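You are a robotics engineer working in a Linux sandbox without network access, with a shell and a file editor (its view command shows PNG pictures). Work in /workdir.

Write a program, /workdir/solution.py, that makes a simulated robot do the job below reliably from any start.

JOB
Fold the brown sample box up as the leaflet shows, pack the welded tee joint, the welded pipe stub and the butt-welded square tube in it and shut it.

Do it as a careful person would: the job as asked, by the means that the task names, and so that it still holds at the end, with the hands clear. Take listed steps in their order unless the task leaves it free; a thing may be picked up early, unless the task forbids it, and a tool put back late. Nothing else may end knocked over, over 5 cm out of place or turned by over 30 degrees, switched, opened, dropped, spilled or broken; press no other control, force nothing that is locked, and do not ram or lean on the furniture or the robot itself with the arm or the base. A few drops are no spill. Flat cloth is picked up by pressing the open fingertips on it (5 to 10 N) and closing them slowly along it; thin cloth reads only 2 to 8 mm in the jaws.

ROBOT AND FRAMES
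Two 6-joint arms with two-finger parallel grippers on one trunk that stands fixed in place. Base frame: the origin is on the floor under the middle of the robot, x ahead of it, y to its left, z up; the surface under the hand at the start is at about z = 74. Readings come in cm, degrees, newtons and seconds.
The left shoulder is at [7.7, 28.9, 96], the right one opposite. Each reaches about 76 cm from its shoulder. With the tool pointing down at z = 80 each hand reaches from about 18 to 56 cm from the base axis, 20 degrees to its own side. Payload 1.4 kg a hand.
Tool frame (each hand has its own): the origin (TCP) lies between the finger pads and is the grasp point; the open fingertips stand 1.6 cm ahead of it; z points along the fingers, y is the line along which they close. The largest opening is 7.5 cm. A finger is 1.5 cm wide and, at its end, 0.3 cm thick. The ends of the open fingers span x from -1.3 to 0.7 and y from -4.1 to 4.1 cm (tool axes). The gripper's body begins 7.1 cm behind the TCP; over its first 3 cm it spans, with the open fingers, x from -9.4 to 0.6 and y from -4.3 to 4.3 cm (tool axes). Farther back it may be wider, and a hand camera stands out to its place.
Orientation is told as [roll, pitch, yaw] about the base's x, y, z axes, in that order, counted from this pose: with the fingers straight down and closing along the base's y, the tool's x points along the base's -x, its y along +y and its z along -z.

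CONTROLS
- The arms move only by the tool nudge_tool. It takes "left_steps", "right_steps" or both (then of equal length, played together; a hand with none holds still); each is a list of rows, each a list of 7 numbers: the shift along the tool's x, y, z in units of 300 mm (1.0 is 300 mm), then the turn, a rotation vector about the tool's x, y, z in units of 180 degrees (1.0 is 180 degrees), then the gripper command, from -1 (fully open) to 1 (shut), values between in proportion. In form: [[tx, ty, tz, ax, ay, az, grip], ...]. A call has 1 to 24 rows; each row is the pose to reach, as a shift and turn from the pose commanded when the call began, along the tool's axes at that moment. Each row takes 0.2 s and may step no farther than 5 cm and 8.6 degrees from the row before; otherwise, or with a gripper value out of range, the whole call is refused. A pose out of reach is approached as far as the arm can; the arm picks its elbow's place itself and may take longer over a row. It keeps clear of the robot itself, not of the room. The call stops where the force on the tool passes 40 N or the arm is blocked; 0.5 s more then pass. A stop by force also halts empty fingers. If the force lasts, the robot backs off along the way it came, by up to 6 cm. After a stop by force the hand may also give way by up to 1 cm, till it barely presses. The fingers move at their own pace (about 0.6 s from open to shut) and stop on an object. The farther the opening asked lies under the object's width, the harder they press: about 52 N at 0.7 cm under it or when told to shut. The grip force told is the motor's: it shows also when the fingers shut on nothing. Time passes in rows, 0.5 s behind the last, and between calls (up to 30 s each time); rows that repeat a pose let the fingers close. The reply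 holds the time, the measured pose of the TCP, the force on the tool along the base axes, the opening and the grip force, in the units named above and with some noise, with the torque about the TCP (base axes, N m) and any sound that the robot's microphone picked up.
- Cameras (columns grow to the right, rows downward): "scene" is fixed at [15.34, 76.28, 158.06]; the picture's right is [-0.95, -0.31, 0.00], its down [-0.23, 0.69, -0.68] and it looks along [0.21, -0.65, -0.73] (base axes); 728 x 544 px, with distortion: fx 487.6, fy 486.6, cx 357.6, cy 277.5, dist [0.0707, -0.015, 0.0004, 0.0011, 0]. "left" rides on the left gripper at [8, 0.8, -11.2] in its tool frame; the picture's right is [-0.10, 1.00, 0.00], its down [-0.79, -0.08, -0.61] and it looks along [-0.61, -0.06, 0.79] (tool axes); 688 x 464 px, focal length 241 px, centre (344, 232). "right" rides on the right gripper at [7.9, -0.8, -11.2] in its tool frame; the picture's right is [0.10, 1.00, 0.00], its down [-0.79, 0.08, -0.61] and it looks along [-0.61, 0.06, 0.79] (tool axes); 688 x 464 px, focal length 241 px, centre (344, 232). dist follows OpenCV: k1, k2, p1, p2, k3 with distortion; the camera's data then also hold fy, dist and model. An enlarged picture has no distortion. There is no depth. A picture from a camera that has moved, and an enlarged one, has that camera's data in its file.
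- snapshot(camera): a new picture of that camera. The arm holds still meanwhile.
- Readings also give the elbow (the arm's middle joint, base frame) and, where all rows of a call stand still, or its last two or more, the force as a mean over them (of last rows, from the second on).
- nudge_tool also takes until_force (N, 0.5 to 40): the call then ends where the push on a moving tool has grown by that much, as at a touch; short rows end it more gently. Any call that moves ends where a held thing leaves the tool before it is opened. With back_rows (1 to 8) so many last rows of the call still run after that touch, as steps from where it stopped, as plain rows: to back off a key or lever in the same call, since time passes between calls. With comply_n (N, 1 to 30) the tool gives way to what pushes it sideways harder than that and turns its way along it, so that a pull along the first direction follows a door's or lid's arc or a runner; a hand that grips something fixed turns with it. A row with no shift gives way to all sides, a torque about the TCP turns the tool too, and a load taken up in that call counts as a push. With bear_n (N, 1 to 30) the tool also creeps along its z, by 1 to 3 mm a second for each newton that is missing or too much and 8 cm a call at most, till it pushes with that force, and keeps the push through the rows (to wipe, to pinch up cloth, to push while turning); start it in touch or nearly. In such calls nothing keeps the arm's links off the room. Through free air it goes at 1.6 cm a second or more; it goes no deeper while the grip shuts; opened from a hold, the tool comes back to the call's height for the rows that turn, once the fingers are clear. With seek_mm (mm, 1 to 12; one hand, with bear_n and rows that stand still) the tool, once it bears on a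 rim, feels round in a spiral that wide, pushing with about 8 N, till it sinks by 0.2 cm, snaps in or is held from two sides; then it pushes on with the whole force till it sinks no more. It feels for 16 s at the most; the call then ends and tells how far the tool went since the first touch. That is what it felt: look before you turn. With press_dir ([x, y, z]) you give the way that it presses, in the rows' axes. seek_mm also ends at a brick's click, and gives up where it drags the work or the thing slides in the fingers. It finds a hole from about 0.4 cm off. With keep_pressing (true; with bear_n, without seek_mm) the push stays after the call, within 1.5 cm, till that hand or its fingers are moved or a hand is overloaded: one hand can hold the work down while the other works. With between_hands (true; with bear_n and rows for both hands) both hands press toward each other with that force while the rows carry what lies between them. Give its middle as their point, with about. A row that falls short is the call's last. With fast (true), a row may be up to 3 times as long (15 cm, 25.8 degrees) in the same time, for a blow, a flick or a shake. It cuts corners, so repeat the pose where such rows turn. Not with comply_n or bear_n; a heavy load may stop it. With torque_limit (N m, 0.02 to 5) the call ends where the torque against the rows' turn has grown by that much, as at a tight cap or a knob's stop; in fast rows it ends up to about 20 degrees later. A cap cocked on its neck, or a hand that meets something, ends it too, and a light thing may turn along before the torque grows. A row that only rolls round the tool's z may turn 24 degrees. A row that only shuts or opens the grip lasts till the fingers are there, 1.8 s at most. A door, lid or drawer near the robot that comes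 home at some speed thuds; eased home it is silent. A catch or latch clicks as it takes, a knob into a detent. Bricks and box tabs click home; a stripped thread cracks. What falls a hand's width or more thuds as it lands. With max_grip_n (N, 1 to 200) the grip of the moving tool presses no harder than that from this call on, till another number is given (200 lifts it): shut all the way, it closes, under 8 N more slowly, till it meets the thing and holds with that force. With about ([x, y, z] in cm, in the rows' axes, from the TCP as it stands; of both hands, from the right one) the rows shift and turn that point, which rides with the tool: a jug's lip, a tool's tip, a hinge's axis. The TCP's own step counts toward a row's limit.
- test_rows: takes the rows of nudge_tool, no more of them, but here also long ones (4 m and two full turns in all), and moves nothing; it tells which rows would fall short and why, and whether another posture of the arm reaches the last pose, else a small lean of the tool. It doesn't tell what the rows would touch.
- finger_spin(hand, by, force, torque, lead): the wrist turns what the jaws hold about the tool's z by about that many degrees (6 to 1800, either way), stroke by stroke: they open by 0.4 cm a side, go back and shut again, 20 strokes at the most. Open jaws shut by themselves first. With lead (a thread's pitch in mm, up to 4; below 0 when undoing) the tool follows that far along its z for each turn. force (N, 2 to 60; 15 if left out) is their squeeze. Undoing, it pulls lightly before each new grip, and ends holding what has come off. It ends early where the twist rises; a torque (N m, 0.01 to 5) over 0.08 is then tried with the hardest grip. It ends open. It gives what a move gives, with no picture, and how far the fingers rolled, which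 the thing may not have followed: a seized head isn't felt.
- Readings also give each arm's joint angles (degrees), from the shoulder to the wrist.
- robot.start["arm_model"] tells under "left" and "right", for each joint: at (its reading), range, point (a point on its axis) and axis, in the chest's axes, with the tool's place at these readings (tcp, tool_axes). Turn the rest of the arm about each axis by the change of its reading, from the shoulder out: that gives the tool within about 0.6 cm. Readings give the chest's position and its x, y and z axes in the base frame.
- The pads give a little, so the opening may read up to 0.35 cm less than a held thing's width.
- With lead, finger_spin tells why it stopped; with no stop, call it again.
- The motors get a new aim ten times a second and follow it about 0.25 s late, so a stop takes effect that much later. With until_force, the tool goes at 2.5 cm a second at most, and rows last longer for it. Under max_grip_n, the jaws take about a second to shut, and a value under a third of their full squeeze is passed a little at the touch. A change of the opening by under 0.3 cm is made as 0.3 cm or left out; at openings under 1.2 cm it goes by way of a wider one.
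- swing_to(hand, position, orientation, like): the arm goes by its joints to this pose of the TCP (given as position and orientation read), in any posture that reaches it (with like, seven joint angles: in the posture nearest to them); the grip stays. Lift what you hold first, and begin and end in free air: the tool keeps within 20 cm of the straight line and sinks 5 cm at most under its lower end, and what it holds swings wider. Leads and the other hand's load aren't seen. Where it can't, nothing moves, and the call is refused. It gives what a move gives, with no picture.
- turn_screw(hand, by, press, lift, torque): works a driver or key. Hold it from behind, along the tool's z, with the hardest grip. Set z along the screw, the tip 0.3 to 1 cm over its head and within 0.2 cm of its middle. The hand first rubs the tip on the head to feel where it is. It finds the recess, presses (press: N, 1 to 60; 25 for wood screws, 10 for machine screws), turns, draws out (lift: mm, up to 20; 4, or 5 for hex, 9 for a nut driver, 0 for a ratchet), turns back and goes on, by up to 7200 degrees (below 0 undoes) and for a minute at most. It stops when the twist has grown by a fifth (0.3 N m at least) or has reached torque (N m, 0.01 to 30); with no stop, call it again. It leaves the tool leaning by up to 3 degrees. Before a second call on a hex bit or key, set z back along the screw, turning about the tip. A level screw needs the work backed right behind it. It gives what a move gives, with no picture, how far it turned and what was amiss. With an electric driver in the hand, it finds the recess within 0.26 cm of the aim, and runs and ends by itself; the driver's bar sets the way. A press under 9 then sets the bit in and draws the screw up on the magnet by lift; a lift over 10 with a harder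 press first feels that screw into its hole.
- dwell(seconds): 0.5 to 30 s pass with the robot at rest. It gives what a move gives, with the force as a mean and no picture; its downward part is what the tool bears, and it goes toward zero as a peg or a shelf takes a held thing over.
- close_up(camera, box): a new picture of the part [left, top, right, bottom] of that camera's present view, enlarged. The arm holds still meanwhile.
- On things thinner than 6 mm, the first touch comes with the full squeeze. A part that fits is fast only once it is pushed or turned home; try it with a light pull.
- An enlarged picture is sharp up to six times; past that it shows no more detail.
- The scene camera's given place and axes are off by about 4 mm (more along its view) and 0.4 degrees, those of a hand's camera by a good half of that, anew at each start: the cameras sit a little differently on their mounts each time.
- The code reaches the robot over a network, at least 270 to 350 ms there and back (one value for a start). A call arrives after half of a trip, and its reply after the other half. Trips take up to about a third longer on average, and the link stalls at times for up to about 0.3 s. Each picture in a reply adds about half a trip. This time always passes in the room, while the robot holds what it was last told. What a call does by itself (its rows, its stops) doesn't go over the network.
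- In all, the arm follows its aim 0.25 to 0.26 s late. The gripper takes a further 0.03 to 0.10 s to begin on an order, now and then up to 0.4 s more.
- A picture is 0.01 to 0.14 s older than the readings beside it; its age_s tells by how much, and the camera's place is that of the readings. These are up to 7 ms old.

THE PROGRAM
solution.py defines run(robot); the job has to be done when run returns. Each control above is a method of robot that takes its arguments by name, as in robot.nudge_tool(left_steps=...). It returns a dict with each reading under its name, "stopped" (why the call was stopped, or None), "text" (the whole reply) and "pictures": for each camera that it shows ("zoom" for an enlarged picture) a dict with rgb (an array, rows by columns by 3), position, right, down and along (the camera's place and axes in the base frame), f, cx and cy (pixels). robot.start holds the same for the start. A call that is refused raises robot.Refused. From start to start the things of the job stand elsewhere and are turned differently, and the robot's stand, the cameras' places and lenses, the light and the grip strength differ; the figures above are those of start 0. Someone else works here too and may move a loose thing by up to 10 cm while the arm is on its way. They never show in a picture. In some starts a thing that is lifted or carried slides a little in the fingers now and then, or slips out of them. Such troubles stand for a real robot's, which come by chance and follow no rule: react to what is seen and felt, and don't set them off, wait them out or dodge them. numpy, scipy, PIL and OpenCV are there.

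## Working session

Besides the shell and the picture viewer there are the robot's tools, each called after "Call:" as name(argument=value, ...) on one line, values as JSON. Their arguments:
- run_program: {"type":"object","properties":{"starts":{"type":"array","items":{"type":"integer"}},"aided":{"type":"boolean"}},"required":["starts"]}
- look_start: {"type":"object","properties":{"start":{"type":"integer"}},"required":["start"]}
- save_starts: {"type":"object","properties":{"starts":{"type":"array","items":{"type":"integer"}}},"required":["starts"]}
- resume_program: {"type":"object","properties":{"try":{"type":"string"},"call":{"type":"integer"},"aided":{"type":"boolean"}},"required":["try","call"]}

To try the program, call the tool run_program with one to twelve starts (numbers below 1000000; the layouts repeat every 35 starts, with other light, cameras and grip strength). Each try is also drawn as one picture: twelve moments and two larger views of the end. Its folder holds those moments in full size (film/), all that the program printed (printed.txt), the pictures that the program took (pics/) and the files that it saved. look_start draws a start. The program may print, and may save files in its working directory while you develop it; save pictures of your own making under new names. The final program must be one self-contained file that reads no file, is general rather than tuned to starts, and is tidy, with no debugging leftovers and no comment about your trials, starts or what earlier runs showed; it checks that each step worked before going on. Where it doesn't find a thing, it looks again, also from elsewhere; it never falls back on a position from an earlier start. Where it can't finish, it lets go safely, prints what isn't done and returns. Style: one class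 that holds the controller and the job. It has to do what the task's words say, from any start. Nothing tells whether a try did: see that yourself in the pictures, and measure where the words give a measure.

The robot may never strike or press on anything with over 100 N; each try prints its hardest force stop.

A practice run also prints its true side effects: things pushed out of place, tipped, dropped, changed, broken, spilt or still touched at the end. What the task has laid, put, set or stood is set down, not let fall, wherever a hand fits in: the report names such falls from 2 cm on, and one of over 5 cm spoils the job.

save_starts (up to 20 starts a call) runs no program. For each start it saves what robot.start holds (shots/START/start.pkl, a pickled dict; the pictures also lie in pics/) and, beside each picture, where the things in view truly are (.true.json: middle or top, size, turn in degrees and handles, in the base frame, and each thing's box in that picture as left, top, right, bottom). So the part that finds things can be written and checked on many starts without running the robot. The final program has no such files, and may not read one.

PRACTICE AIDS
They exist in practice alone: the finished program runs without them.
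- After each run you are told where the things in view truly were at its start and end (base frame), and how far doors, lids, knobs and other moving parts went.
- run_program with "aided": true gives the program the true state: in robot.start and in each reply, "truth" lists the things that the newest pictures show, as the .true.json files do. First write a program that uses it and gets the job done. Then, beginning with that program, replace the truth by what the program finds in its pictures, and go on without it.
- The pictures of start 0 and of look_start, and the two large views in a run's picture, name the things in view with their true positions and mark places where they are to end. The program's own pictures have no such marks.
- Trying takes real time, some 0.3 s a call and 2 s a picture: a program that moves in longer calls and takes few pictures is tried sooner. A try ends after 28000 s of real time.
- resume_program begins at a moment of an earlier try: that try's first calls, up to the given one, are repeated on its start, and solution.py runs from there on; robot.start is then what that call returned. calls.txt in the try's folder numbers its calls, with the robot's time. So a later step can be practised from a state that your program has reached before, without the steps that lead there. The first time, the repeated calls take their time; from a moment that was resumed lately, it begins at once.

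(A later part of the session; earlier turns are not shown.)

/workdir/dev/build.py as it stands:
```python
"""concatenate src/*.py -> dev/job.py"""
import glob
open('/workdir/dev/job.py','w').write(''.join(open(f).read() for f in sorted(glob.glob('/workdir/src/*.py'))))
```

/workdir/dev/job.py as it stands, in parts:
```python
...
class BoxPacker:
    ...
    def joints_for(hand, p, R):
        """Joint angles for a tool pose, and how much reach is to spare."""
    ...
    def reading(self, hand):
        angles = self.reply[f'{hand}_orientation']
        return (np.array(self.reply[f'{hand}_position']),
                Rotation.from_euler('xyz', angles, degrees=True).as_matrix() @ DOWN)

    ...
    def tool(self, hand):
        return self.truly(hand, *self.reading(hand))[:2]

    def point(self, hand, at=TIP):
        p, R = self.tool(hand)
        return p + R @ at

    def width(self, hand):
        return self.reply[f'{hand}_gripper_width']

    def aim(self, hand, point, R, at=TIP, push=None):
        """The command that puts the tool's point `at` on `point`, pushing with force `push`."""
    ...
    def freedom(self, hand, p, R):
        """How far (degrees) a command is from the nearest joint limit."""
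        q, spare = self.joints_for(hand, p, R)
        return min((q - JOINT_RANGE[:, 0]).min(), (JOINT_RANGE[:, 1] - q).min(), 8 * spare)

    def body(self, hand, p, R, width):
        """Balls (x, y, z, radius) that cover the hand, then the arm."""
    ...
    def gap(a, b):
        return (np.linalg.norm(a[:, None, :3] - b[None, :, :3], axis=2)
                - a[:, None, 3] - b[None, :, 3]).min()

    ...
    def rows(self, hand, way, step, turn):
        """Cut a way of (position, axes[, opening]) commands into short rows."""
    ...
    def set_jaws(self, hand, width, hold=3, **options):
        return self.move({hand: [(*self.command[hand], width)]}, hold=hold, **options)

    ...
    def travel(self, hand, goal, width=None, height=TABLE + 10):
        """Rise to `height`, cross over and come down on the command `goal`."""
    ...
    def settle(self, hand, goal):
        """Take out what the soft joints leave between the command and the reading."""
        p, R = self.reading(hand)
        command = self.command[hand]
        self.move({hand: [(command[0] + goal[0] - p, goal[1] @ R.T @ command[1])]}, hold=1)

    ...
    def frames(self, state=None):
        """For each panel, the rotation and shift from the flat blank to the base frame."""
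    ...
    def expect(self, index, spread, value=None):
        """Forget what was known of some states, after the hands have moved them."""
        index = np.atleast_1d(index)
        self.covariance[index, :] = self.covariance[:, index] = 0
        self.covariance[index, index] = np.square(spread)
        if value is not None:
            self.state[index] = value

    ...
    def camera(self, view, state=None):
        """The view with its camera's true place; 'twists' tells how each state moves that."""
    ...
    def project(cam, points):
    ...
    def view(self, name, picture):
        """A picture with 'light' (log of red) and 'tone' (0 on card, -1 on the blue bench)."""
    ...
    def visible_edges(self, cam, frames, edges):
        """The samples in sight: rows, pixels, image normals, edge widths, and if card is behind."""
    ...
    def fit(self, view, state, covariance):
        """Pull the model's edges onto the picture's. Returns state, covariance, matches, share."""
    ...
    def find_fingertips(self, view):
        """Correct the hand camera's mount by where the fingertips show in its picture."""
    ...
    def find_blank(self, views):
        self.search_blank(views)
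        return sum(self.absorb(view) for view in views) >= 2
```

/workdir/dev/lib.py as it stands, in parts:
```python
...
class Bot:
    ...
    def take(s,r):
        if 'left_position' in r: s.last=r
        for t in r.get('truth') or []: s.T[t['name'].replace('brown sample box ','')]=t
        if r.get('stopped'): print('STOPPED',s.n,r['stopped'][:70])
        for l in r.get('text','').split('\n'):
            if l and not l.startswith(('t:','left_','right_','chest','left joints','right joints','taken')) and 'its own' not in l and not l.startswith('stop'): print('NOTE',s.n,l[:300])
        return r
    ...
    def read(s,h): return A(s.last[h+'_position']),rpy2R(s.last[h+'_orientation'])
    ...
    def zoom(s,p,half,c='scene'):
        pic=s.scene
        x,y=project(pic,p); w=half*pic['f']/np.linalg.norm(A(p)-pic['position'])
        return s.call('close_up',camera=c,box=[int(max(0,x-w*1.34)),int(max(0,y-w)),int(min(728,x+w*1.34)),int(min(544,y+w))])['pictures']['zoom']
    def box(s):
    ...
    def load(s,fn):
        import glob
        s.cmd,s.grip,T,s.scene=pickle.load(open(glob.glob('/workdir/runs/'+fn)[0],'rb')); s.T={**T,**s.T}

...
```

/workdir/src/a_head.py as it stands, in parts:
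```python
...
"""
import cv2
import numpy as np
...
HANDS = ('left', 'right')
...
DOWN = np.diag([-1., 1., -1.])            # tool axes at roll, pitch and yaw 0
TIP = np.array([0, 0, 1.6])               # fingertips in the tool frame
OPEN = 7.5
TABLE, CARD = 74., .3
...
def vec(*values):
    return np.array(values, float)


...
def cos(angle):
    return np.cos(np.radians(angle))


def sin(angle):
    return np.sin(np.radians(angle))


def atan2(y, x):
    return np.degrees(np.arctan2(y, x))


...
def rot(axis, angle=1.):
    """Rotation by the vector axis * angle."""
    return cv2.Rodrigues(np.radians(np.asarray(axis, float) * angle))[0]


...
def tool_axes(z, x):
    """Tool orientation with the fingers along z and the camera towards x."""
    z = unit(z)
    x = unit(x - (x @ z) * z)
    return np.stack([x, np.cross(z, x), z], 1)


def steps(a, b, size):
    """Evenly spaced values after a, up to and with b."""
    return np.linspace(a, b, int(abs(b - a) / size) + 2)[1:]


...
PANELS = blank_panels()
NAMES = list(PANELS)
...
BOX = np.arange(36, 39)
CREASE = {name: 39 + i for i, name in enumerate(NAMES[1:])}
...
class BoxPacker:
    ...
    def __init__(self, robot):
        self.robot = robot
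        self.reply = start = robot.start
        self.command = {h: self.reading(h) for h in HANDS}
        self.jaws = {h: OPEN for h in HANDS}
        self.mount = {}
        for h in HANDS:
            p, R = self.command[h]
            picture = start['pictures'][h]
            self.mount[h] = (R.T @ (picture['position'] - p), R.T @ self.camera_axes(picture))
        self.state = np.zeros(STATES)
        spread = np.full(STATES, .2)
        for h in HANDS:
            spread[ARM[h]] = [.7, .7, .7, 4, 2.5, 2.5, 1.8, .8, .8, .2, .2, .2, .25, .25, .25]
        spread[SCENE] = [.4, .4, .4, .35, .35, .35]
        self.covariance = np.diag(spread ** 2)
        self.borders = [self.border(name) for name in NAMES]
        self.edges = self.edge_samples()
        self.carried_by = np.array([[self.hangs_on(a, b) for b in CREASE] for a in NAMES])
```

```bash
cd /workdir/src
cat > e_fold.py <<'E'
    # ------------------------------------------------------------------ folding one flap

    def flap(self, name, u, v, length, camera):
        """A flap seen from the place (u, v) on its crease; the camera looks from side `camera`."""
        parent, _, (du, dv), _ = PANELS[name]
        turns, shifts = self.frames()
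        R, t = turns[NAMES.index(parent)], shifts[NAMES.index(parent)]
        out, up = R @ vec(du, dv, 0), R[:, 2]
        back = camera * np.cross(out, up)

        def way(angle):
            return out * cos(angle) + up * sin(angle)

        def axes(angle, lean=0):
            return tool_axes(-way(angle) * cos(lean) - back * sin(lean), back)

        def pad(width):
            """End of the outer pad (width > 0) or the inner one (width < 0)."""
            return TIP + Y * np.sign(axes(90)[:, 1] @ out) * width / 2 - .3 * X

        return SimpleNamespace(name=name, hinge=R @ vec(u, v, 0) + t, length=length, out=out,
                               up=up, back=back, way=way, axes=axes, pad=pad)

    def touch_down(self, hand, point, R, at, push, load_at=None):
        """Come down gently on a surface and bear on it."""
        self.move({hand: [self.aim(hand, point - .4 * Z, R, at)]}, step=.5, hold=1)
        load_at = at if load_at is None else load_at
        landed = self.point(hand, load_at)
        self.move({hand: [self.aim(hand, landed, R, load_at, -push * Z)]}, step=1, hold=1)

    def break_crease(self, hand, flap, roll=32, push=21, grip=15):
        """Start a flat flap: one finger bears down behind the crease, the other lifts the edge."""
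        R = flap.axes(86.5)
        start = flap.hinge + flap.out * (flap.length + .55) - CARD / 2 * Z
        goal = self.aim(hand, start + 1.3 * Z, R, flap.pad(OPEN))
        self.move({hand: [(*goal, OPEN)]}, hold=1)
        self.settle(hand, goal)
        self.touch_down(hand, start, R, flap.pad(OPEN), push, flap.pad(-OPEN * .6))
        self.set_jaws(hand, flap.length + .5, hold=7, max_grip_n=9)
        width = self.width(hand)
        self.note('closed', hand, self.point(hand, flap.pad(width)) - flap.hinge)
        pivot = self.point(hand, flap.pad(-width))
        way = [(*self.aim(hand, pivot, flap.axes(90 + a), flap.pad(-width + a / 130),
                          -Z * push * np.interp(a, [14, 40], [1, .7])),
                width - .35 - .35 * (a > 8) - .35 * (a > 20))
               for a in np.r_[-3, np.linspace(-3, roll, 10)]]
        self.move({hand: way}, turn=2.5, hold=1, max_grip_n=grip)
        self.note('rolled', hand)
        pivot = self.point(hand, flap.pad(-self.width(hand)))
        self.move({hand: [(*self.aim(hand, pivot, flap.axes(90 + roll / 2), flap.pad(-OPEN), -2 * Z), OPEN),
                          self.aim(hand, pivot + 3 * Z, flap.axes(90), flap.pad(-OPEN))]}, max_grip_n=200)

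    def grab(self, hand, flap, tilt, lean=0, push=8):
        """Take a half-raised flap between the pads, standing it up along the fingers."""
        angle, R = self.angle(flap.name), flap.axes(90 - tilt, lean)
        along, across = flap.way(90 - tilt), flap.way(-tilt)

        def edge(a):
            return flap.hinge + flap.length * flap.way(a) + CARD / 2 * flap.way(a - 90)

        lap = min(2.6, (edge(angle)[2] - TABLE - .3 * sin(tilt)) / cos(tilt))
        start = edge(angle) - lap * along
        contact = min(CARD + lap * np.tan(np.radians(max(0, 90 - tilt - angle))), flap.length + .2)
        width = min(OPEN, contact + 1.6)
        outside = .7 * (flap.out if lap < 2.6 else across)
        goal = self.aim(hand, start + outside + 3.5 * along, R, flap.pad(width))
        self.move({hand: [(*goal, width)]}, hold=1)
        self.move({hand: [self.aim(hand, start + outside - .1 * Z, R, flap.pad(width))]}, step=.7, hold=1)
        self.note('landed', hand, self.point(hand, flap.pad(width)) - start)
        way = []
        for w in np.r_[steps(width, contact, .5), steps(contact, 0, .3)]:
            a = max(angle, 90 - tilt - atan2(max(w - CARD, 0), lap))
            force = -Z * push * np.interp(90 - tilt - a, [35, 65], [.2, 1])
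            pad = edge(a) - lap * along - across * w
            way.append((*self.aim(hand, pad, R, flap.pad(-w), force), w))
        self.move({hand: way}, hold=3, max_grip_n=200)
        self.note('grabbed', hand, lap)
        return lap

    def swing(self, hand, flap, lap, angles, lean=0):
        """Turn a flap that is held `lap` deep about its crease."""
        self.move({hand: [self.aim(hand, flap.hinge + (flap.length - lap) * flap.way(a),
                                   flap.axes(a, lean), flap.pad(0), -1.5 * Z) for a in angles]},
                  turn=5, hold=1)
        self.note('swung', hand)

    def let_go(self, hand, width=3., back=5.):
        self.set_jaws(hand, width, hold=2)
        p, R = self.tool(hand)
        self.move({hand: [self.aim(hand, p - back * R[:, 2], R, 0 * TIP)]})

E
sed -i 's/^import cv2$/from types import SimpleNamespace\n\nimport cv2/' a_head.py
cat > ../dev/harness.py <<'E'
import sys,pickle,os,time,json; sys.path.insert(0,'/workdir/dev')
import runpy; runpy.run_path('/workdir/dev/build.py')
from job import *
import job
np.set_printoptions(precision=2,suppress=True,linewidth=200)
SHORT={n:''.join(w[0] for w in n.split()).upper() for n in NAMES}
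DRY=bool(os.environ.get('DRY'))
class Dev(BoxPacker):
    def __init__(s,robot,resume=None):
        s.n=0; s.T={}; s.k=0; s.log=[]
        if resume:
            run,name=resume; s.__dict__.update(pickle.load(open(f'/workdir/runs/{run}/mark_{name}.pkl','rb'))); s.robot=robot; s.log=[]
            if DRY: robot.resume(s)
        else: super().__init__(robot)
        s.take(robot.start)
    def take(s,r):
        for t in r.get('truth') or []: s.T[t['name'].replace('brown sample box ','')]=t
    def mark(s,name):
        print('MARK',name,'call',s.n,'t',s.reply['t'])
        pickle.dump({k:v for k,v in s.__dict__.items() if k not in('robot','log')},open(f'mark_{name}.pkl','wb'))
    def call(s,name,**k):
        s.n+=1; r=super().call(name,**k); s.take(r)
        if r.get('stopped'): print('STOPPED',s.n,r['stopped'][:70])
        for l in r.get('text','').split('\n'):
            if l and not l.startswith(('t:','left_','right_','chest','left joints','right joints','taken','stop')) and 'its own' not in l: print('NOTE',s.n,l[:200])
        return r
    def move(s,ways,step=3.,turn=7.,hold=0,**k):
        P={h:s.rows(h,w,step,turn) for h,w in ways.items()}; n=max(map(len,P.values()))
        cur={h:(P[h]+P[h][-1:]*n)[:n] if h in P else [(*s.command[h],s.jaws[h])]*n for h in HANDS}
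        B={h:[s.body(h,*x) for x in cur[h][::2]+cur[h][-1:]] for h in HANDS}
        g=min(s.gap(a,b) for a,b in zip(*B.values())); m=min(s.freedom(h,p,R) for h in P for p,R,_ in P[h])
        pl=min((np.linalg.norm(np.maximum(0,np.maximum(vec(-15,-43,86)-b[:-9,:3],b[:-9,:3]-vec(15,43,92))),axis=1)-b[:-9,3]).min() for h in P for b in B[h])
        if g<.5 or m<1 or pl<1: print(f'WARN call {s.n+1} gap {g:.1f} joint {m:.0f} plat {pl:.1f}')
        return super().move(ways,step,turn,hold,**k)
    def truth(s):
        b=s.T.get('brown sample box')
        if not b: return ''
        return ' '.join(f"{SHORT[n]}={s.T[n]['now']:.0f}" for n in NAMES[1:] if n in s.T and abs(s.T[n]['now'])>=1.5)+f" |{b['centre'][0]},{b['centre'][1]},{b['yaw']:.0f}"+(f" tilt {b['tilt']} z{b['centre'][2]}" if b['tilt'] else '')
    def est(s): return ' '.join(f"{SHORT[n]}={s.angle(n):.0f}" for n in NAMES[1:] if abs(s.angle(n))>=1.5)+' |%.1f,%.1f,%.1f'%tuple(s.state[BOX])
    def note(s,tag,hand=None,*more):
        if DRY: return
        o=f"w{s.width(hand):.2f} g{s.reply[hand+'_gripper_force']:.0f} F{np.round(s.reply[hand+'_force']).astype(int)}" if hand else ''
        print(f'[{s.n}] {tag}',o,*[np.round(m,2) if not isinstance(m,str) else m for m in more],'T:',s.truth())
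    def overlay(s,view,tag=''):
        cam=s.camera(view); im=view['rgb'].copy(); e,px,_,_,on=s.visible_edges(cam,s.frames(),s.edges)
        for p,o in zip(px,on): cv2.circle(im,(int(p[0]),int(p[1])),1,(255,0,0) if o else (0,255,0),-1)
        cv2.putText(im,f'{s.n} {tag}',(4,18),0,.6,(255,255,0),2); cv2.imwrite(f'ov_{s.n:03d}.png',im[...,::-1])
    def snapshot(s,name):
        v=super().snapshot(name)
        if not DRY: pickle.dump(({k:x for k,x in v.items() if k not in('light','tone')},s.state,s.covariance,s.mount,s.T,s.reply|{'pictures':0}),open(f'view_{s.n:03d}.pkl','wb'))
        return v
    def absorb(s,view):
        if DRY and s.n: return True
        st,cv,m,a=s.fit(view,s.state,s.covariance); ok=super().absorb(view)
        if not ok: print(f"[{s.n}] REJECT {view['name']} {m} {a:.3f}")
        s.overlay(view,f'{m} {a:.3f}'); return ok
    def cheat(s,box=True,spread=2.):
        "take angles (and a rough box pose) from the truth"
        if DRY: return
        for n in NAMES[1:]:
            if n in s.T: s.expect(CREASE[n],spread if abs(s.T[n]['now'])>1 else .3,s.T[n]['now'])
        b=s.T['brown sample box']
        if box: s.expect(BOX,[.4,.4,1],np.r_[b['centre'][:2],b['yaw']]+s.gauge)
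    def begin(s):
        V=[s.view(c,s.robot.start['pictures'][c]) for c in ('scene','left','right')]
        for v in V[1:]: s.find_fingertips(v)
        s.find_blank(V); b=s.T['brown sample box']; s.gauge=(s.state[BOX]-np.r_[b['centre'][:2],b['yaw']])*[1,1,0]
    def zoom(s,p,half):
        cam=s.camera({**s.scene0,'name':'scene'}); x,y=s.project(cam,p); w=half*cam['f']/np.linalg.norm(p-cam['eye'])
        return s.call('close_up',camera='scene',box=[int(max(0,x-w*1.34)),int(max(0,y-w)),int(min(728,x+w*1.34)),int(min(544,y+w))])
class Mock:
    class Refused(Exception): pass
    def __init__(s,n):
        s.start=pickle.load(open(f'/workdir/shots/{n%35}/start.pkl','rb')); T={}
        for c in ['scene','left','right']:
            for t in json.load(open(f'/workdir/shots/{n%35}/pics/000_{c}.true.json'))['things']: T[t['name']]=t
        s.start['truth']=list(T.values()); s.r=dict(s.start); s.r['text']=''
        s.c={h:(np.array(s.start[h+'_position']),Rotation.from_euler('xyz',s.start[h+'_orientation'],degrees=True).as_matrix()@DOWN) for h in HANDS}
    def resume(s,b):
        s.c=dict(b.command); s.start=dict(s.start,truth=[]); s.r={**b.reply,'truth':[],'text':'','stopped':None,'pictures':s.r['pictures']}
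    def nudge_tool(s,**k):
        for h in HANDS:
            if h+'_steps' in k:
                r=np.array(k[h+'_steps'][-1]); p,R=s.c[h]; s.c[h]=(p+R@r[:3]*30,R@rot(r[3:6]*180)); s.r[h+'_gripper_width']=max(.25,3.75*(1-r[6]))
                s.r[h+'_position']=list(s.c[h][0]); s.r[h+'_orientation']=list(Rotation.from_matrix(s.c[h][1]@DOWN).as_euler('xyz',degrees=True))
        return dict(s.r)
    def snapshot(s,camera): return dict(s.r)
    def close_up(s,camera,box): return {**s.r,'pictures':{'zoom':s.r['pictures'][camera]}}
    def dwell(s,seconds): return dict(s.r)
E
cat > ../dev/dry.py <<'E'
import os,sys,runpy; os.environ['DRY']='1'; sys.path.insert(0,'/workdir/dev')
import harness
os.makedirs('/tmp/dry',exist_ok=True); os.chdir('/tmp/dry')
runpy.run_path('/workdir/solution.py')['run'](harness.Mock(int(sys.argv[1])))
E
cd ..; cat > solution.py <<'E'
import sys; sys.path.insert(0,'/workdir/dev')
from harness import *
def slide(b,h,goal):
    "carry the held blank to pose goal"
    x,y,yaw=b.state[BOX]; p,R=b.tool(h); o=vec(x,y,0); W=[]
    for t in np.linspace(0,1,12)[1:]:
        Q=rot(Z,(goal[2]-yaw)*t); W.append(b.aim(h,o+(vec(*goal[:2],0)-o)*t+Q@(p-o),Q@R,0*TIP))
    b.move({h:W},hold=1); b.state[BOX]=goal
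def side(b,h,name,v,tilt,top,lean,goal=None):
    su=-1 if 'left' in name else 1; F=lambda:b.flap(name,su*10.15,v,5.3,-su)
    f=F(); b.travel(h,b.aim(h,f.hinge+f.out*2+5*Z,f.axes(90)),OPEN); b.absorb(b.snapshot(h))
    b.break_crease(h,F()); b.expect(CREASE[name],5,14); b.cheat(); b.absorb(b.snapshot(h)); b.note('est',None,b.est()); b.mark(name[0]+'1')
    f=F(); lap=b.grab(h,f,tilt,0); b.swing(h,f,lap,steps(90-tilt,top,8),lean); b.swing(h,f,lap,steps(top,85,8),lean)
    if goal: b.cheat(); slide(b,h,goal)
    b.let_go(h); b.cheat(); b.note('done'); b.mark(name[0]+'2')
def run(robot):
    b=Dev(robot); b.begin(); b.scene0={k:v for k,v in robot.start['pictures']['scene'].items() if k!='rgb'}
    b.travel('right',(vec(28,-28,100),DOWN))
    side(b,'left','left side',3,25,128,0,(37,12,0))
    side(b,'left','right side',4,0,145,0)
E
python3 dev/dry.py 27
```

```text
MARK l1 call 11 t 0.0
WARN call 15 gap 27.5 joint -2 plat 6.2
MARK l2 call 19 t 0.0
MARK r1 call 29 t 0.0
MARK r2 call 37 t 0.0
```

```bash
cd /workdir; sed -i "s/3,25,128,0/3,25,123,0/" solution.py; python3 dev/dry.py 27 | grep WARN
```

```text
(no output)
```

Call:
run_program(starts=[27], aided=true)

```text
start 27: the program ran to its end; ended at 95 s after 37 calls; force stops 0; side effects: none; picture: runs/030_start27/film.png
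truly, at the start (base frame, cm): brown sample box middle [42.6, 14.8, 74.1], turned 8.0 degrees; welded tee joint middle [27.0, -19.1, 75.3], turned 24.0 degrees; brown sample box inside top [42.5, 15.0, 74.3], turned 8.0 degrees; welded pipe stub middle [38.2, -19.8, 75.3], turned 172.0 degrees; butt-welded square tube middle [48.7, -13.4, 75.2], turned 116.0 degrees; brown sample box inner wall middle [44.8, -2.3, 74.1], turned to -0.0 degrees (shut 90.0, open 0.0); brown sample box left front ear middle [31.4, 2.0, 74.1], turned to -0.0 degrees (shut 90.0, open 0.0); brown sample box wall top middle [44.4, 0.7, 74.1], turned to -0.0 degrees (shut 90.0, open 0.0); brown sample box left side middle [29.9, 13.2, 74.1], turned to 0.0 degrees (shut 90.0, open 0.0); brown sample box front wall middle [44.1, 3.6, 74.1], turned to -0.0 degrees (shut 90.0, open 0.0); brown sample box left back ear middle [28.4, 24.3, 74.1], turned to 0.0 degrees (shut 90.0, open 0.0); brown sample box back wall middle [41.1, 26.1, 74.1], turned to -0.0 degrees (shut 90.0, open 0.0); brown sample box right front ear middle [56.7, 5.4, 74.1], turned to -0.0 degrees (shut 90.0, open 0.0); brown sample box left lid wing middle [27.9, 35.6, 74.1], turned to 0.0 degrees (shut 90.0, open 0.0); brown sample box right side middle [55.3, 16.5, 74.1], turned to 0.0 degrees (shut 90.0, open 0.0); brown sample box lid middle [39.6, 36.8, 74.1], turned to 0.0 degrees (shut 90.0, open 0.0)
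truly, at the end (base frame, cm): brown sample box middle [37.0, 11.9, 74.1], turned 1.0 degrees; welded tee joint middle [27.0, -19.1, 75.3], turned 24.0 degrees; brown sample box inside top [37.0, 12.0, 74.3], turned 1.0 degrees; welded pipe stub middle [38.2, -19.8, 75.3], turned 172.0 degrees; butt-welded square tube middle [48.7, -13.4, 75.2], turned 116.0 degrees; brown sample box right side middle [49.8, 12.0, 74.5], turned to 7.3 degrees (shut 90.0, open 0.0); brown sample box right back ear middle [49.6, 23.3, 74.5], turned to 0.1 degrees (shut 90.0, open 0.0); brown sample box back wall middle [36.9, 23.2, 74.1], turned to 0.0 degrees (shut 90.0, open 0.0); brown sample box right front ear middle [49.9, 0.8, 74.5], turned to 0.1 degrees (shut 90.0, open 0.0); sample box leaflet middle [69.3, 19.0, 87.3], turned -86.0 degrees; brown sample box right lid wing middle [48.5, 34.5, 74.2], turned to 0.4 degrees (shut 90.0, open 0.0); brown sample box front wall middle [37.2, 0.5, 74.2], turned to 0.2 degrees (shut 90.0, open 0.0); brown sample box lid middle [36.7, 34.0, 74.1], turned to -0.0 degrees (shut 90.0, open 0.0); brown sample box wall top middle [37.2, -2.5, 74.2], turned to -0.1 degrees (shut 90.0, open 0.0); brown sample box left side middle [25.6, 11.7, 76.5], turned to 61.3 degrees (shut 90.0, open 0.0); brown sample box left back ear middle [25.4, 23.0, 76.5], turned to 0.1 degrees (shut 90.0, open 0.0)
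truly, parts that move: brown sample box inner wall turns from 90 (shut) to 0 (open) degrees: -0 at the start, -0 to -0 on the way, -0 at the end; brown sample box left front ear turns from 90 (shut) to 0 (open) degrees: -0 at the start, -0 to -0 on the way, -0 at the end; brown sample box wall top turns from 90 (shut) to 0 (open) degrees: -0 at the start, -0.1 to -0 on the way, -0.1 at the end; brown sample box left side turns from 90 (shut) to 0 (open) degrees: 0 at the start, 0 to 120.1 on the way, 61.3 at the end; brown sample box front wall turns from 90 (shut) to 0 (open) degrees: -0 at the start, -0 to 0.3 on the way, 0.2 at the end; brown sample box left back ear turns from 90 (shut) to 0 (open) degrees: 0 at the start, 0 to 0.1 on the way, 0.1 at the end; brown sample box back wall turns from 90 (shut) to 0 (open) degrees: -0 at the start, -0.1 to 0.2 on the way, 0 at the end; brown sample box right front ear turns from 90 (shut) to 0 (open) degrees: -0 at the start, -0 to 0.1 on the way, 0.1 at the end
[8] closed w6.73 g8 F[ 2  0 20] [-5.89 -0.69 -0.03] T:  |42.3,14.8,7
[9] rolled w5.79 g0 F[-1  0 17] T: LS=12 |42.4,14.8,8
[11] est  LS=12 |41.9,15.1,7.2 T: LS=12 |42.4,14.8,8
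MARK l1 call 11 t 28.1
[13] landed w3.33 g0 F[-2  0  4] [-0.72 -0.12  0.13] T: LS=12 |42.4,14.8,8
[14] grabbed w0.23 g52 F[0 0 0] 1.07 T: LS=60 |43.2,15.1,8
[15] swung w0.21 g52 F[0 1 4] T: LS=120 |43.1,15.0,8
[16] swung w0.19 g52 F[ 1 -1  4] T: LS=84 |43.0,14.9,7
[19] done  T: LS=62 |38.0,11.9,1
MARK l2 call 19 t 50.5
[26] closed w5.85 g8 F[ 2 -1 20] [ 5.51 -0.   -0.16] T: LS=62 |38.5,11.9,1
[27] rolled w4.81 g0 F[ 0  1 15] T: LS=62 RS=9 |38.3,11.9,1
[29] REJECT left 120 0.970
[29] est  LS=62 RS=9 |37.7,12.3,1.0 T: LS=62 RS=9 |38.2,11.9,1
MARK r1 call 29 t 72.3
[31] landed w7.11 g0 F[-2  0  2] [ 0.78 -0.01  0.45] T: LS=62 RS=9 |38.2,11.9,1
[33] grabbed w0.00 g40 F[-1  1 -1] 0.82 T: LS=61 RS=7 |37.0,11.9,1
[34] swung w0.00 g40 F[1 0 0] T: LS=61 RS=7 |37.0,11.9,1
[35] swung w0.00 g40 F[ 4 -2  2] T: LS=61 RS=7 |37.0,11.9,1
[37] done  T: LS=61 RS=7 |37.0,11.9,1
MARK r2 call 37 t 95.1
```

```bash
cd /workdir; cat > dev/ov.py <<'E'
"""python3 dev/ov.py RUN [calls...]: montage of overlays (or plain pics for names like 035_zoom)"""
import sys,glob,cv2,numpy as np
d=glob.glob(f'/workdir/runs/{int(sys.argv[1]):03d}_*')[0]
fs=[]
for a in sys.argv[2:]: fs+=glob.glob(f'{d}/ov_{int(a):03d}.png') if a.isdigit() else sorted(glob.glob(f'{d}/pics/*{a}*.png')+glob.glob(f'{d}/film/*{a}*.png'))
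fs=fs or sorted(glob.glob(d+'/ov_*.png'))
n=len(fs); c=1 if n==1 else 2 if n<=4 else 3 if n<=9 else 4; w=688 if n<=4 else 520 if n<=9 else 420; h=w*464//688
ims=[cv2.resize(cv2.imread(f),(w,h),interpolation=cv2.INTER_AREA) for f in fs]
while len(ims)%c: ims.append(ims[0]*0)
cv2.imwrite('/workdir/pics/m.png',np.vstack([np.hstack(ims[i:i+c]) for i in range(0,len(ims),c)])); print([f.split('/')[-1] for f in fs])
E
python3 dev/ov.py 30 11 29
```

```text
['ov_011.png', 'ov_029.png']
```

View /workdir/pics/m.png

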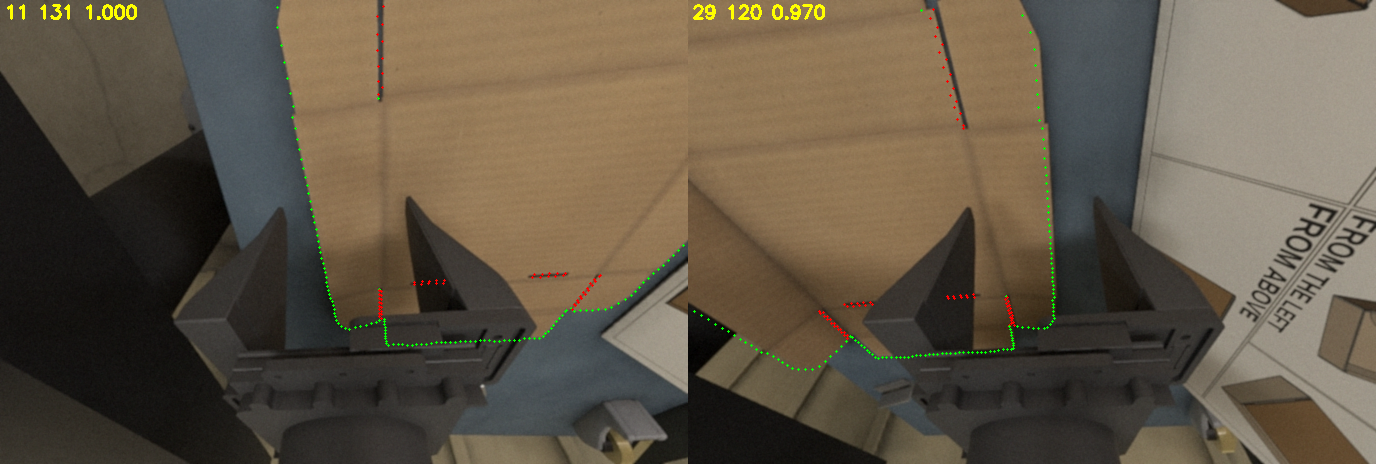

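```bash
cd /workdir; python3 - <<'E'
s=open('src/e_fold.py').read()
s=s.replace("roll=32, push=21, grip=15","roll=34, push=22, grip=12.5").replace("hold=7, max_grip_n=9)","hold=7, max_grip_n=6.5)")
s=s.replace("flap.pad(-OPEN * .6))","flap.pad(-OPEN * .7))")
s=s.replace("""width - .35 - .35 * (a > 8) - .35 * (a > 20))
               for a in np.r_[-3, np.linspace(-3, roll, 10)]]
        self.move({hand: way}, turn=2.5,""","""flap.length - .3)
               for a in np.r_[-3, np.linspace(-3, roll, 11)]]
        self.move({hand: way}, turn=4,""")
open('src/e_fold.py','w').write(s)
s=open('dev/harness.py').read()
s=s.replace("""        s.overlay(view,f'{m} {a:.3f}'); return ok""","""        keep=s.state; s.state=st; s.overlay(view,f'{m} {a:.3f}'); s.state=keep; return ok""")
open('dev/harness.py','w').write(s)
s=open('solution.py').read()
s=s[:s.index('def run')]+"""def run(robot):
    b=Dev(robot,('030_start27','l2'))
    side(b,'left','right side',4,6,145,0)
"""
open('solution.py','w').write(s)
E
python3 dev/dry.py 27
```

```text
MARK r1 call 29 t 50.5
WARN call 30 gap 34.0 joint -1 plat 24.3
WARN call 31 gap 34.3 joint 1 plat 31.9
MARK r2 call 36 t 50.5
```

Call:
resume_program(try="030_start27", call=19, aided=true)

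```text
start 27: the program crashed; ended at 73 s after 10 calls; force stops 0; side effects: none; picture: runs/031_start27/film.png
truly, at the start (base frame, cm): brown sample box middle [42.6, 14.8, 74.1], turned 8.0 degrees; welded tee joint middle [27.0, -19.1, 75.3], turned 24.0 degrees; brown sample box inside top [42.5, 15.0, 74.3], turned 8.0 degrees; welded pipe stub middle [38.2, -19.8, 75.3], turned 172.0 degrees; butt-welded square tube middle [48.7, -13.4, 75.2], turned 116.0 degrees; brown sample box inner wall middle [44.8, -2.3, 74.1], turned to -0.0 degrees (shut 90.0, open 0.0); brown sample box left front ear middle [31.4, 2.0, 74.1], turned to -0.0 degrees (shut 90.0, open 0.0); brown sample box wall top middle [44.4, 0.7, 74.1], turned to -0.0 degrees (shut 90.0, open 0.0); brown sample box left side middle [29.9, 13.2, 74.1], turned to 0.0 degrees (shut 90.0, open 0.0); brown sample box front wall middle [44.1, 3.6, 74.1], turned to -0.0 degrees (shut 90.0, open 0.0); brown sample box left back ear middle [28.4, 24.3, 74.1], turned to 0.0 degrees (shut 90.0, open 0.0); brown sample box back wall middle [41.1, 26.1, 74.1], turned to -0.0 degrees (shut 90.0, open 0.0); brown sample box right front ear middle [56.7, 5.4, 74.1], turned to -0.0 degrees (shut 90.0, open 0.0); brown sample box left lid wing middle [27.9, 35.6, 74.1], turned to 0.0 degrees (shut 90.0, open 0.0); brown sample box right side middle [55.3, 16.5, 74.1], turned to 0.0 degrees (shut 90.0, open 0.0); brown sample box lid middle [39.6, 36.8, 74.1], turned to 0.0 degrees (shut 90.0, open 0.0)
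truly, at the end (base frame, cm): brown sample box middle [38.3, 11.9, 74.1], turned 1.0 degrees; welded tee joint middle [27.0, -19.1, 75.3], turned 24.0 degrees; brown sample box inside top [38.3, 12.1, 74.3], turned 1.0 degrees; welded pipe stub middle [38.2, -19.8, 75.3], turned 172.0 degrees; butt-welded square tube middle [48.7, -13.4, 75.2], turned 116.0 degrees; brown sample box right side middle [51.0, 12.1, 74.8], turned to 13.1 degrees (shut 90.0, open 0.0); brown sample box right back ear middle [50.9, 23.3, 74.8], turned to 0.1 degrees (shut 90.0, open 0.0); brown sample box right front ear middle [51.2, 0.8, 74.8], turned to 0.2 degrees (shut 90.0, open 0.0); brown sample box back wall middle [38.1, 23.2, 74.2], turned to 0.1 degrees (shut 90.0, open 0.0); sample box leaflet middle [69.3, 19.0, 87.3], turned -86.0 degrees; brown sample box right lid wing middle [49.7, 34.5, 74.2], turned to 0.4 degrees (shut 90.0, open 0.0); brown sample box front wall middle [38.4, 0.6, 74.2], turned to 0.3 degrees (shut 90.0, open 0.0); brown sample box lid middle [38.0, 34.0, 74.2], turned to -0.1 degrees (shut 90.0, open 0.0); brown sample box wall top middle [38.5, -2.4, 74.2], turned to -0.0 degrees (shut 90.0, open 0.0); brown sample box left side middle [26.9, 11.7, 76.5], turned to 61.5 degrees (shut 90.0, open 0.0); brown sample box inner wall middle [38.5, -5.3, 74.2], turned to -0.0 degrees (shut 90.0, open 0.0)
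truly, parts that move: brown sample box inner wall turns from 90 (shut) to 0 (open) degrees: -0 at the start, -0 to -0 on the way, -0 at the end; brown sample box left front ear turns from 90 (shut) to 0 (open) degrees: -0 at the start, -0 to -0 on the way, -0 at the end; brown sample box wall top turns from 90 (shut) to 0 (open) degrees: -0 at the start, -0 to -0 on the way, -0 at the end; brown sample box left side turns from 90 (shut) to 0 (open) degrees: 0 at the start, 0 to 120.1 on the way, 61.5 at the end; brown sample box front wall turns from 90 (shut) to 0 (open) degrees: -0 at the start, -0 to 0.3 on the way, 0.3 at the end; brown sample box left back ear turns from 90 (shut) to 0 (open) degrees: 0 at the start, 0 to 0.1 on the way, 0.1 at the end; brown sample box back wall turns from 90 (shut) to 0 (open) degrees: -0 at the start, -0.1 to 0.2 on the way, 0.1 at the end; brown sample box right front ear turns from 90 (shut) to 0 (open) degrees: -0 at the start, -0 to 0.2 on the way, 0.2 at the end
[26] closed w5.89 g12 F[ 2 -2 21] [ 5.51  0.06 -0.15] T: LS=62 |38.6,11.9,1
[27] rolled w5.02 g3 F[ 1  0 16] T: LS=62 RS=36 |38.3,11.9,1
[29] est  LS=62 RS=13 |38.0,12.4,1.1 T: LS=62 RS=13 |38.3,11.9,1
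MARK r1 call 29 t 71.9
Traceback (most recent call last):
  File "solution.py", line 18, in run
    side(b,'left','right side',4,6,145,0)
    ~~~~^^^^^^^^^^^^^^^^^^^^^^^^^^^^^^^^^
  File "solution.py", line 13, in side
    f=F(); lap=b.grab(h,f,tilt,0); b.swing(h,f,lap,steps(90-tilt,top,8),lean); b.swing(h,f,lap,steps(top,85,8),lean)
               ~~~~~~^^^^^^^^^^^^
  File "/workdir/dev/job.py", line 735, in grab
    goal = self.aim(hand, start + outside + 3.5 * along, R, flap.pad(width))
  File "/workdir/dev/job.py", line 205, in aim
    raise Trouble(f'the {hand} hand cannot reach {point.round()}')
job.Trouble: the left hand cannot reach [54. 17. 78.]
```

```bash
cd /workdir; cat > /tmp/o.py <<'E'
import os; os.environ['DRY']='1'
import sys; sys.path.insert(0,'/workdir/dev')
from harness import *
b=Dev(Mock(27))
def free(h,pt,R,at,F=None):
    try: c=b.aim(h,pt,R,at,F)
    except Trouble: return -9
    q,sp=b.joints_for(h,*c); B=b.body(h,*c,4)[:-9]
    pl=(np.linalg.norm(np.maximum(0,np.maximum(vec(-15,-43,86)-B[:,:3],B[:,:3]-vec(15,43,92))),axis=1)-B[:,3]).min()
    return min((q-JOINT_RANGE[:,0]).min()-4,(JOINT_RANGE[:,1]-q).min()-4,sp*4-4,pl*3-5)
def best(name,u,vs,L):
    out=(-99,)
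    for h in HANDS:
      for v in vs:
        for cam in (-1,1):
          f=b.flap(name,u,v,L,cam)
          if free(h,f.hinge-f.out*1.5,f.axes(124),f.pad(-6.8),-15*Z)<0 or free(h,f.hinge+f.out*6+2*Z,f.axes(86),f.pad(7.5))<0: continue
          for lean in (0,15,-15):
            t=max([t for t in (0,5,10,15,20,25) if free(h,f.hinge+f.out*(L+.7)+3*f.way(90-t),f.axes(90-t,lean),f.pad(3))>0 and free(h,f.hinge+f.out*(L+.7),f.axes(90-t,lean),f.pad(3))>0],default=-99)
            top=90
            while top<155 and free(h,f.hinge+4*f.way(top+5),f.axes(top+5,lean),f.pad(0))>0: top+=5
            out=max(out,(t+top*.7-abs(lean)*.05,f'{h[0]}{v:+}{"+" if cam>0 else "-"}{lean:3} t{t:2} {top}'))
    return out[1] if len(out)>1 and out[0]>0 else '-'*15
for name,u,vs,L in (('left side',-10.15,(-6,6),5.3),('right side',10.15,(-6,6),5.3),('left lid wing',-9.7,(23,),4.5),('right lid wing',9.7,(23,),4.5)):
  print(name)
  for yaw in (-15,0,15,30):
    for y in (0,20):
        o=[]
        for x in (33,38,43,48): b.state[BOX]=x,y,yaw; o.append(best(name,u,vs,L))
        print(f'{yaw:4} y{y:2}',' | '.join(o))
E
python3 /tmp/o.py
```

```text
left side
 -15 y 0 r+6- 15 t-99 145 | l+6--15 t15 130 | r-6- 15 t20 135 | r-6- 15 t25 125
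 -15 y20 l+6--15 t 0 140 | l+6--15 t15 130 | l+6-  0 t25 125 | l-6-  0 t25 120
   0 y 0 --------------- | r-6- 15 t 5 135 | r-6- 15 t20 125 | ---------------
   0 y20 --------------- | l+6-  0 t 5 135 | l+6--15 t20 130 | l-6--15 t25 125
  15 y 0 l-6+ 15 t-99 145 | r-6+-15 t15 130 | l+6+ 15 t20 135 | l+6+ 15 t25 125
  15 y20 l-6+-15 t 0 130 | l-6+ 15 t10 140 | l-6+ 15 t25 130 | l+6--15 t25 130
  30 y 0 r-6+-15 t 5 125 | r-6- 15 t20 120 | l+6+ 15 t10 150 | l+6+ 15 t25 140
  30 y20 l-6+-15 t 5 130 | l-6+ 15 t15 145 | l-6+ 15 t25 135 | l+6+ 15 t25 135
right side
 -15 y 0 r-6+ 15 t20 155 | r-6+ 15 t10 155 | --------------- | ---------------
 -15 y20 l-6--15 t10 155 | l-6-  0 t 5 150 | --------------- | ---------------
   0 y 0 r-6+ 15 t10 155 | --------------- | --------------- | ---------------
   0 y20 l-6+-15 t20 145 | l-6+-15 t10 150 | l+6+-15 t 0 155 | ---------------
  15 y 0 l+6- 15 t20 155 | l+6- 15 t10 155 | --------------- | ---------------
  15 y20 l-6- 15 t20 155 | l+6-  0 t10 155 | l+6+  0 t 5 150 | ---------------
  30 y 0 l+6-  0 t25 155 | l+6- 15 t25 155 | --------------- | ---------------
  30 y20 l+6-  0 t25 155 | l+6- 15 t20 150 | l+6- 15 t10 155 | ---------------
left lid wing
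 -15 y 0 l+23-  0 t15 130 | l+23-  0 t25 125 | l+23+-15 t25 120 | ---------------
 -15 y20 l+23- 15 t15 140 | l+23- 15 t25 130 | l+23- 15 t25 120 | ---------------
   0 y 0 --------------- | l+23-  0 t10 135 | l+23--15 t25 130 | l+23-  0 t25 120
   0 y20 --------------- | l+23-  0 t15 130 | l+23+-15 t25 130 | l+23+  0 t25 120
  15 y 0 --------------- | --------------- | l+23+ 15 t 5 140 | l+23+ 15 t25 135
  15 y20 --------------- | --------------- | l+23+-15 t10 135 | l+23+  0 t25 125
  30 y 0 --------------- | --------------- | --------------- | l+23+  0 t 5 140
  30 y20 --------------- | --------------- | --------------- | l+23+-15 t10 130
right lid wing
 -15 y 0 l+23+-15 t 5 155 | --------------- | --------------- | ---------------
 -15 y20 l+23+ 15 t10 155 | l+23--15 t 5 150 | --------------- | ---------------
   0 y 0 l+23--15 t15 155 | l+23-  0 t10 150 | l+23-  0 t 0 155 | ---------------
   0 y20 l+23+  0 t15 155 | l+23-  0 t10 150 | l+23-  0 t 0 155 | ---------------
  15 y 0 l+23--15 t20 155 | l+23-  0 t20 155 | l+23+-15 t20 145 | l+23+-15 t10 150
  15 y20 l+23+-15 t20 150 | l+23+-15 t15 155 | l+23-  0 t10 150 | l+23-  0 t 0 155
  30 y 0 --------------- | l+23--15 t25 140 | l+23-  0 t25 155 | l+23- 15 t25 155
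  30 y20 l+23-  0 t25 120 | l+23--15 t25 140 | l+23+-15 t20 145 | l+23+-15 t15 145
```

```bash
cd /workdir; python3 - <<'E'
s=open('solution.py').read()
s=s[:s.index('def run')]+"""def run(robot):
    b=Dev(robot,('030_start27','l1')); h='left'
    f=b.flap('left side',-10.15,3,5.3,1); lap=b.grab(h,f,4,0); b.swing(h,f,lap,steps(86,123,8)); b.swing(h,f,lap,steps(123,85,8))
    b.cheat(); slide(b,h,(37,12,15)); b.let_go(h); b.cheat(); b.note('done'); b.mark('l2')
    side(b,'left','right side',5,4,150,0)
"""
open('solution.py','w').write(s)
E
python3 dev/dry.py 27
```

```text
MARK l2 call 19 t 28.1
MARK r1 call 29 t 28.1
MARK r2 call 36 t 28.1
```

Call:
resume_program(try="030_start27", call=11, aided=true)

```text
start 27: the program ran to its end; ended at 97 s after 25 calls; force stops 0; side effects: none; picture: runs/032_start27/film.png
truly, at the start (base frame, cm): brown sample box middle [42.6, 14.8, 74.1], turned 8.0 degrees; welded tee joint middle [27.0, -19.1, 75.3], turned 24.0 degrees; brown sample box inside top [42.5, 15.0, 74.3], turned 8.0 degrees; welded pipe stub middle [38.2, -19.8, 75.3], turned 172.0 degrees; butt-welded square tube middle [48.7, -13.4, 75.2], turned 116.0 degrees; brown sample box inner wall middle [44.8, -2.3, 74.1], turned to -0.0 degrees (shut 90.0, open 0.0); brown sample box left front ear middle [31.4, 2.0, 74.1], turned to -0.0 degrees (shut 90.0, open 0.0); brown sample box wall top middle [44.4, 0.7, 74.1], turned to -0.0 degrees (shut 90.0, open 0.0); brown sample box left side middle [29.9, 13.2, 74.1], turned to 0.0 degrees (shut 90.0, open 0.0); brown sample box front wall middle [44.1, 3.6, 74.1], turned to -0.0 degrees (shut 90.0, open 0.0); brown sample box left back ear middle [28.4, 24.3, 74.1],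 turned to 0.0 degrees (shut 90.0, open 0.0); brown sample box back wall middle [41.1, 26.1, 74.1], turned to -0.0 degrees (shut 90.0, open 0.0); brown sample box right front ear middle [56.7, 5.4, 74.1], turned to -0.0 degrees (shut 90.0, open 0.0); brown sample box left lid wing middle [27.9, 35.6, 74.1], turned to 0.0 degrees (shut 90.0, open 0.0); brown sample box right side middle [55.3, 16.5, 74.1], turned to 0.0 degrees (shut 90.0, open 0.0); brown sample box lid middle [39.6, 36.8, 74.1], turned to 0.0 degrees (shut 90.0, open 0.0)
truly, at the end (base frame, cm): brown sample box middle [38.5, 12.2, 74.2], turned 14.0 degrees; welded tee joint middle [27.0, -19.1, 75.3], turned 24.0 degrees; brown sample box inside top [38.5, 12.4, 74.3], turned 14.0 degrees; welded pipe stub middle [38.2, -19.8, 75.3], turned 172.0 degrees; butt-welded square tube middle [48.7, -13.4, 75.2], turned 116.0 degrees; brown sample box right side middle [49.0, 14.7, 76.7], turned to 76.5 degrees (shut 90.0, open 0.0); brown sample box right back ear middle [46.4, 25.7, 76.7], turned to -1.2 degrees (shut 90.0, open 0.0); brown sample box back wall middle [35.9, 23.2, 74.2], turned to -0.0 degrees (shut 90.0, open 0.0); brown sample box right front ear middle [51.7, 3.8, 76.7], turned to -1.2 degrees (shut 90.0, open 0.0); brown sample box right lid wing middle [44.7, 36.8, 74.2], turned to 0.2 degrees (shut 90.0, open 0.0); sample box leaflet middle [69.3, 19.0, 87.3], turned -86.0 degrees; brown sample box front wall middle [41.2, 1.2, 74.2], turned to 0.0 degrees (shut 90.0, open 0.0); brown sample box lid middle [33.4, 33.7, 74.1], turned to 0.0 degrees (shut 90.0, open 0.0); brown sample box left side middle [27.4, 9.5, 76.5], turned to 60.6 degrees (shut 90.0, open 0.0); brown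 sample box left back ear middle [24.8, 20.5, 76.5], turned to 0.1 degrees (shut 90.0, open 0.0); brown sample box wall top middle [41.9, -1.7, 74.2], turned to 0.0 degrees (shut 90.0, open 0.0)
truly, parts that move: brown sample box inner wall turns from 90 (shut) to 0 (open) degrees: -0 at the start, -0 to -0 on the way, -0 at the end; brown sample box left front ear turns from 90 (shut) to 0 (open) degrees: -0 at the start, -0 to -0 on the way, -0 at the end; brown sample box wall top turns from 90 (shut) to 0 (open) degrees: -0 at the start, -0 to -0 on the way, 0 at the end; brown sample box left side turns from 90 (shut) to 0 (open) degrees: 0 at the start, 0 to 119.3 on the way, 60.6 at the end; brown sample box front wall turns from 90 (shut) to 0 (open) degrees: -0 at the start, -0 to 0.3 on the way, 0 at the end; brown sample box left back ear turns from 90 (shut) to 0 (open) degrees: 0 at the start, 0 to 0.1 on the way, 0.1 at the end; brown sample box back wall turns from 90 (shut) to 0 (open) degrees: -0 at the start, -0 to 0.5 on the way, -0 at the end; brown sample box right front ear turns from 90 (shut) to 0 (open) degrees: -0 at the start, -8.5 to 0.2 on the way, -1.2 at the end
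[13] landed w5.70 g0 F[-1 -1  2] [-0.64 -0.27  0.12] T: LS=12 |42.4,14.8,8
[14] grabbed w0.29 g21 F[0 1 1] 1.08 T: LS=80 |43.1,15.0,8
[15] swung w0.25 g19 F[-1  1  4] T: LS=119 |43.1,15.0,8
[16] swung w0.25 g19 F[1 0 2] T: LS=83 |43.1,15.0,8
[19] done  T: LS=61 |37.9,11.8,14
MARK l2 call 19 t 50.3
[26] closed w6.04 g6 F[ 1  0 21] [ 5.42  1.28 -0.08] T: LS=61 |38.4,11.9,14
[27] rolled w4.90 g0 F[ 0  0 15] T: LS=61 RS=13 |38.1,11.8,14
[29] REJECT left 143 0.958
[29] est  LS=61 RS=13 |37.6,12.2,14.0 T: LS=61 RS=13 |38.1,11.8,14
MARK r1 call 29 t 74.7
[31] landed w5.76 g0 F[0 0 1] [0.75 0.08 0.3 ] T: LS=61 RS=13 |38.1,11.8,14
[32] grabbed w0.61 g21 F[2 0 2] 1.21 T: LS=61 RS=63 |36.5,11.8,14
[33] swung w0.32 g52 F[-1  0  5] T: LS=61 RS=141 RFE=-8 RBE=-9 |38.4,12.3,13
[34] swung w0.21 g52 F[-1  0  3] T: LS=61 RS=87 |38.5,12.2,14
[36] done  T: LS=61 RS=76 |38.5,12.2,14
MARK r2 call 36 t 96.7
```

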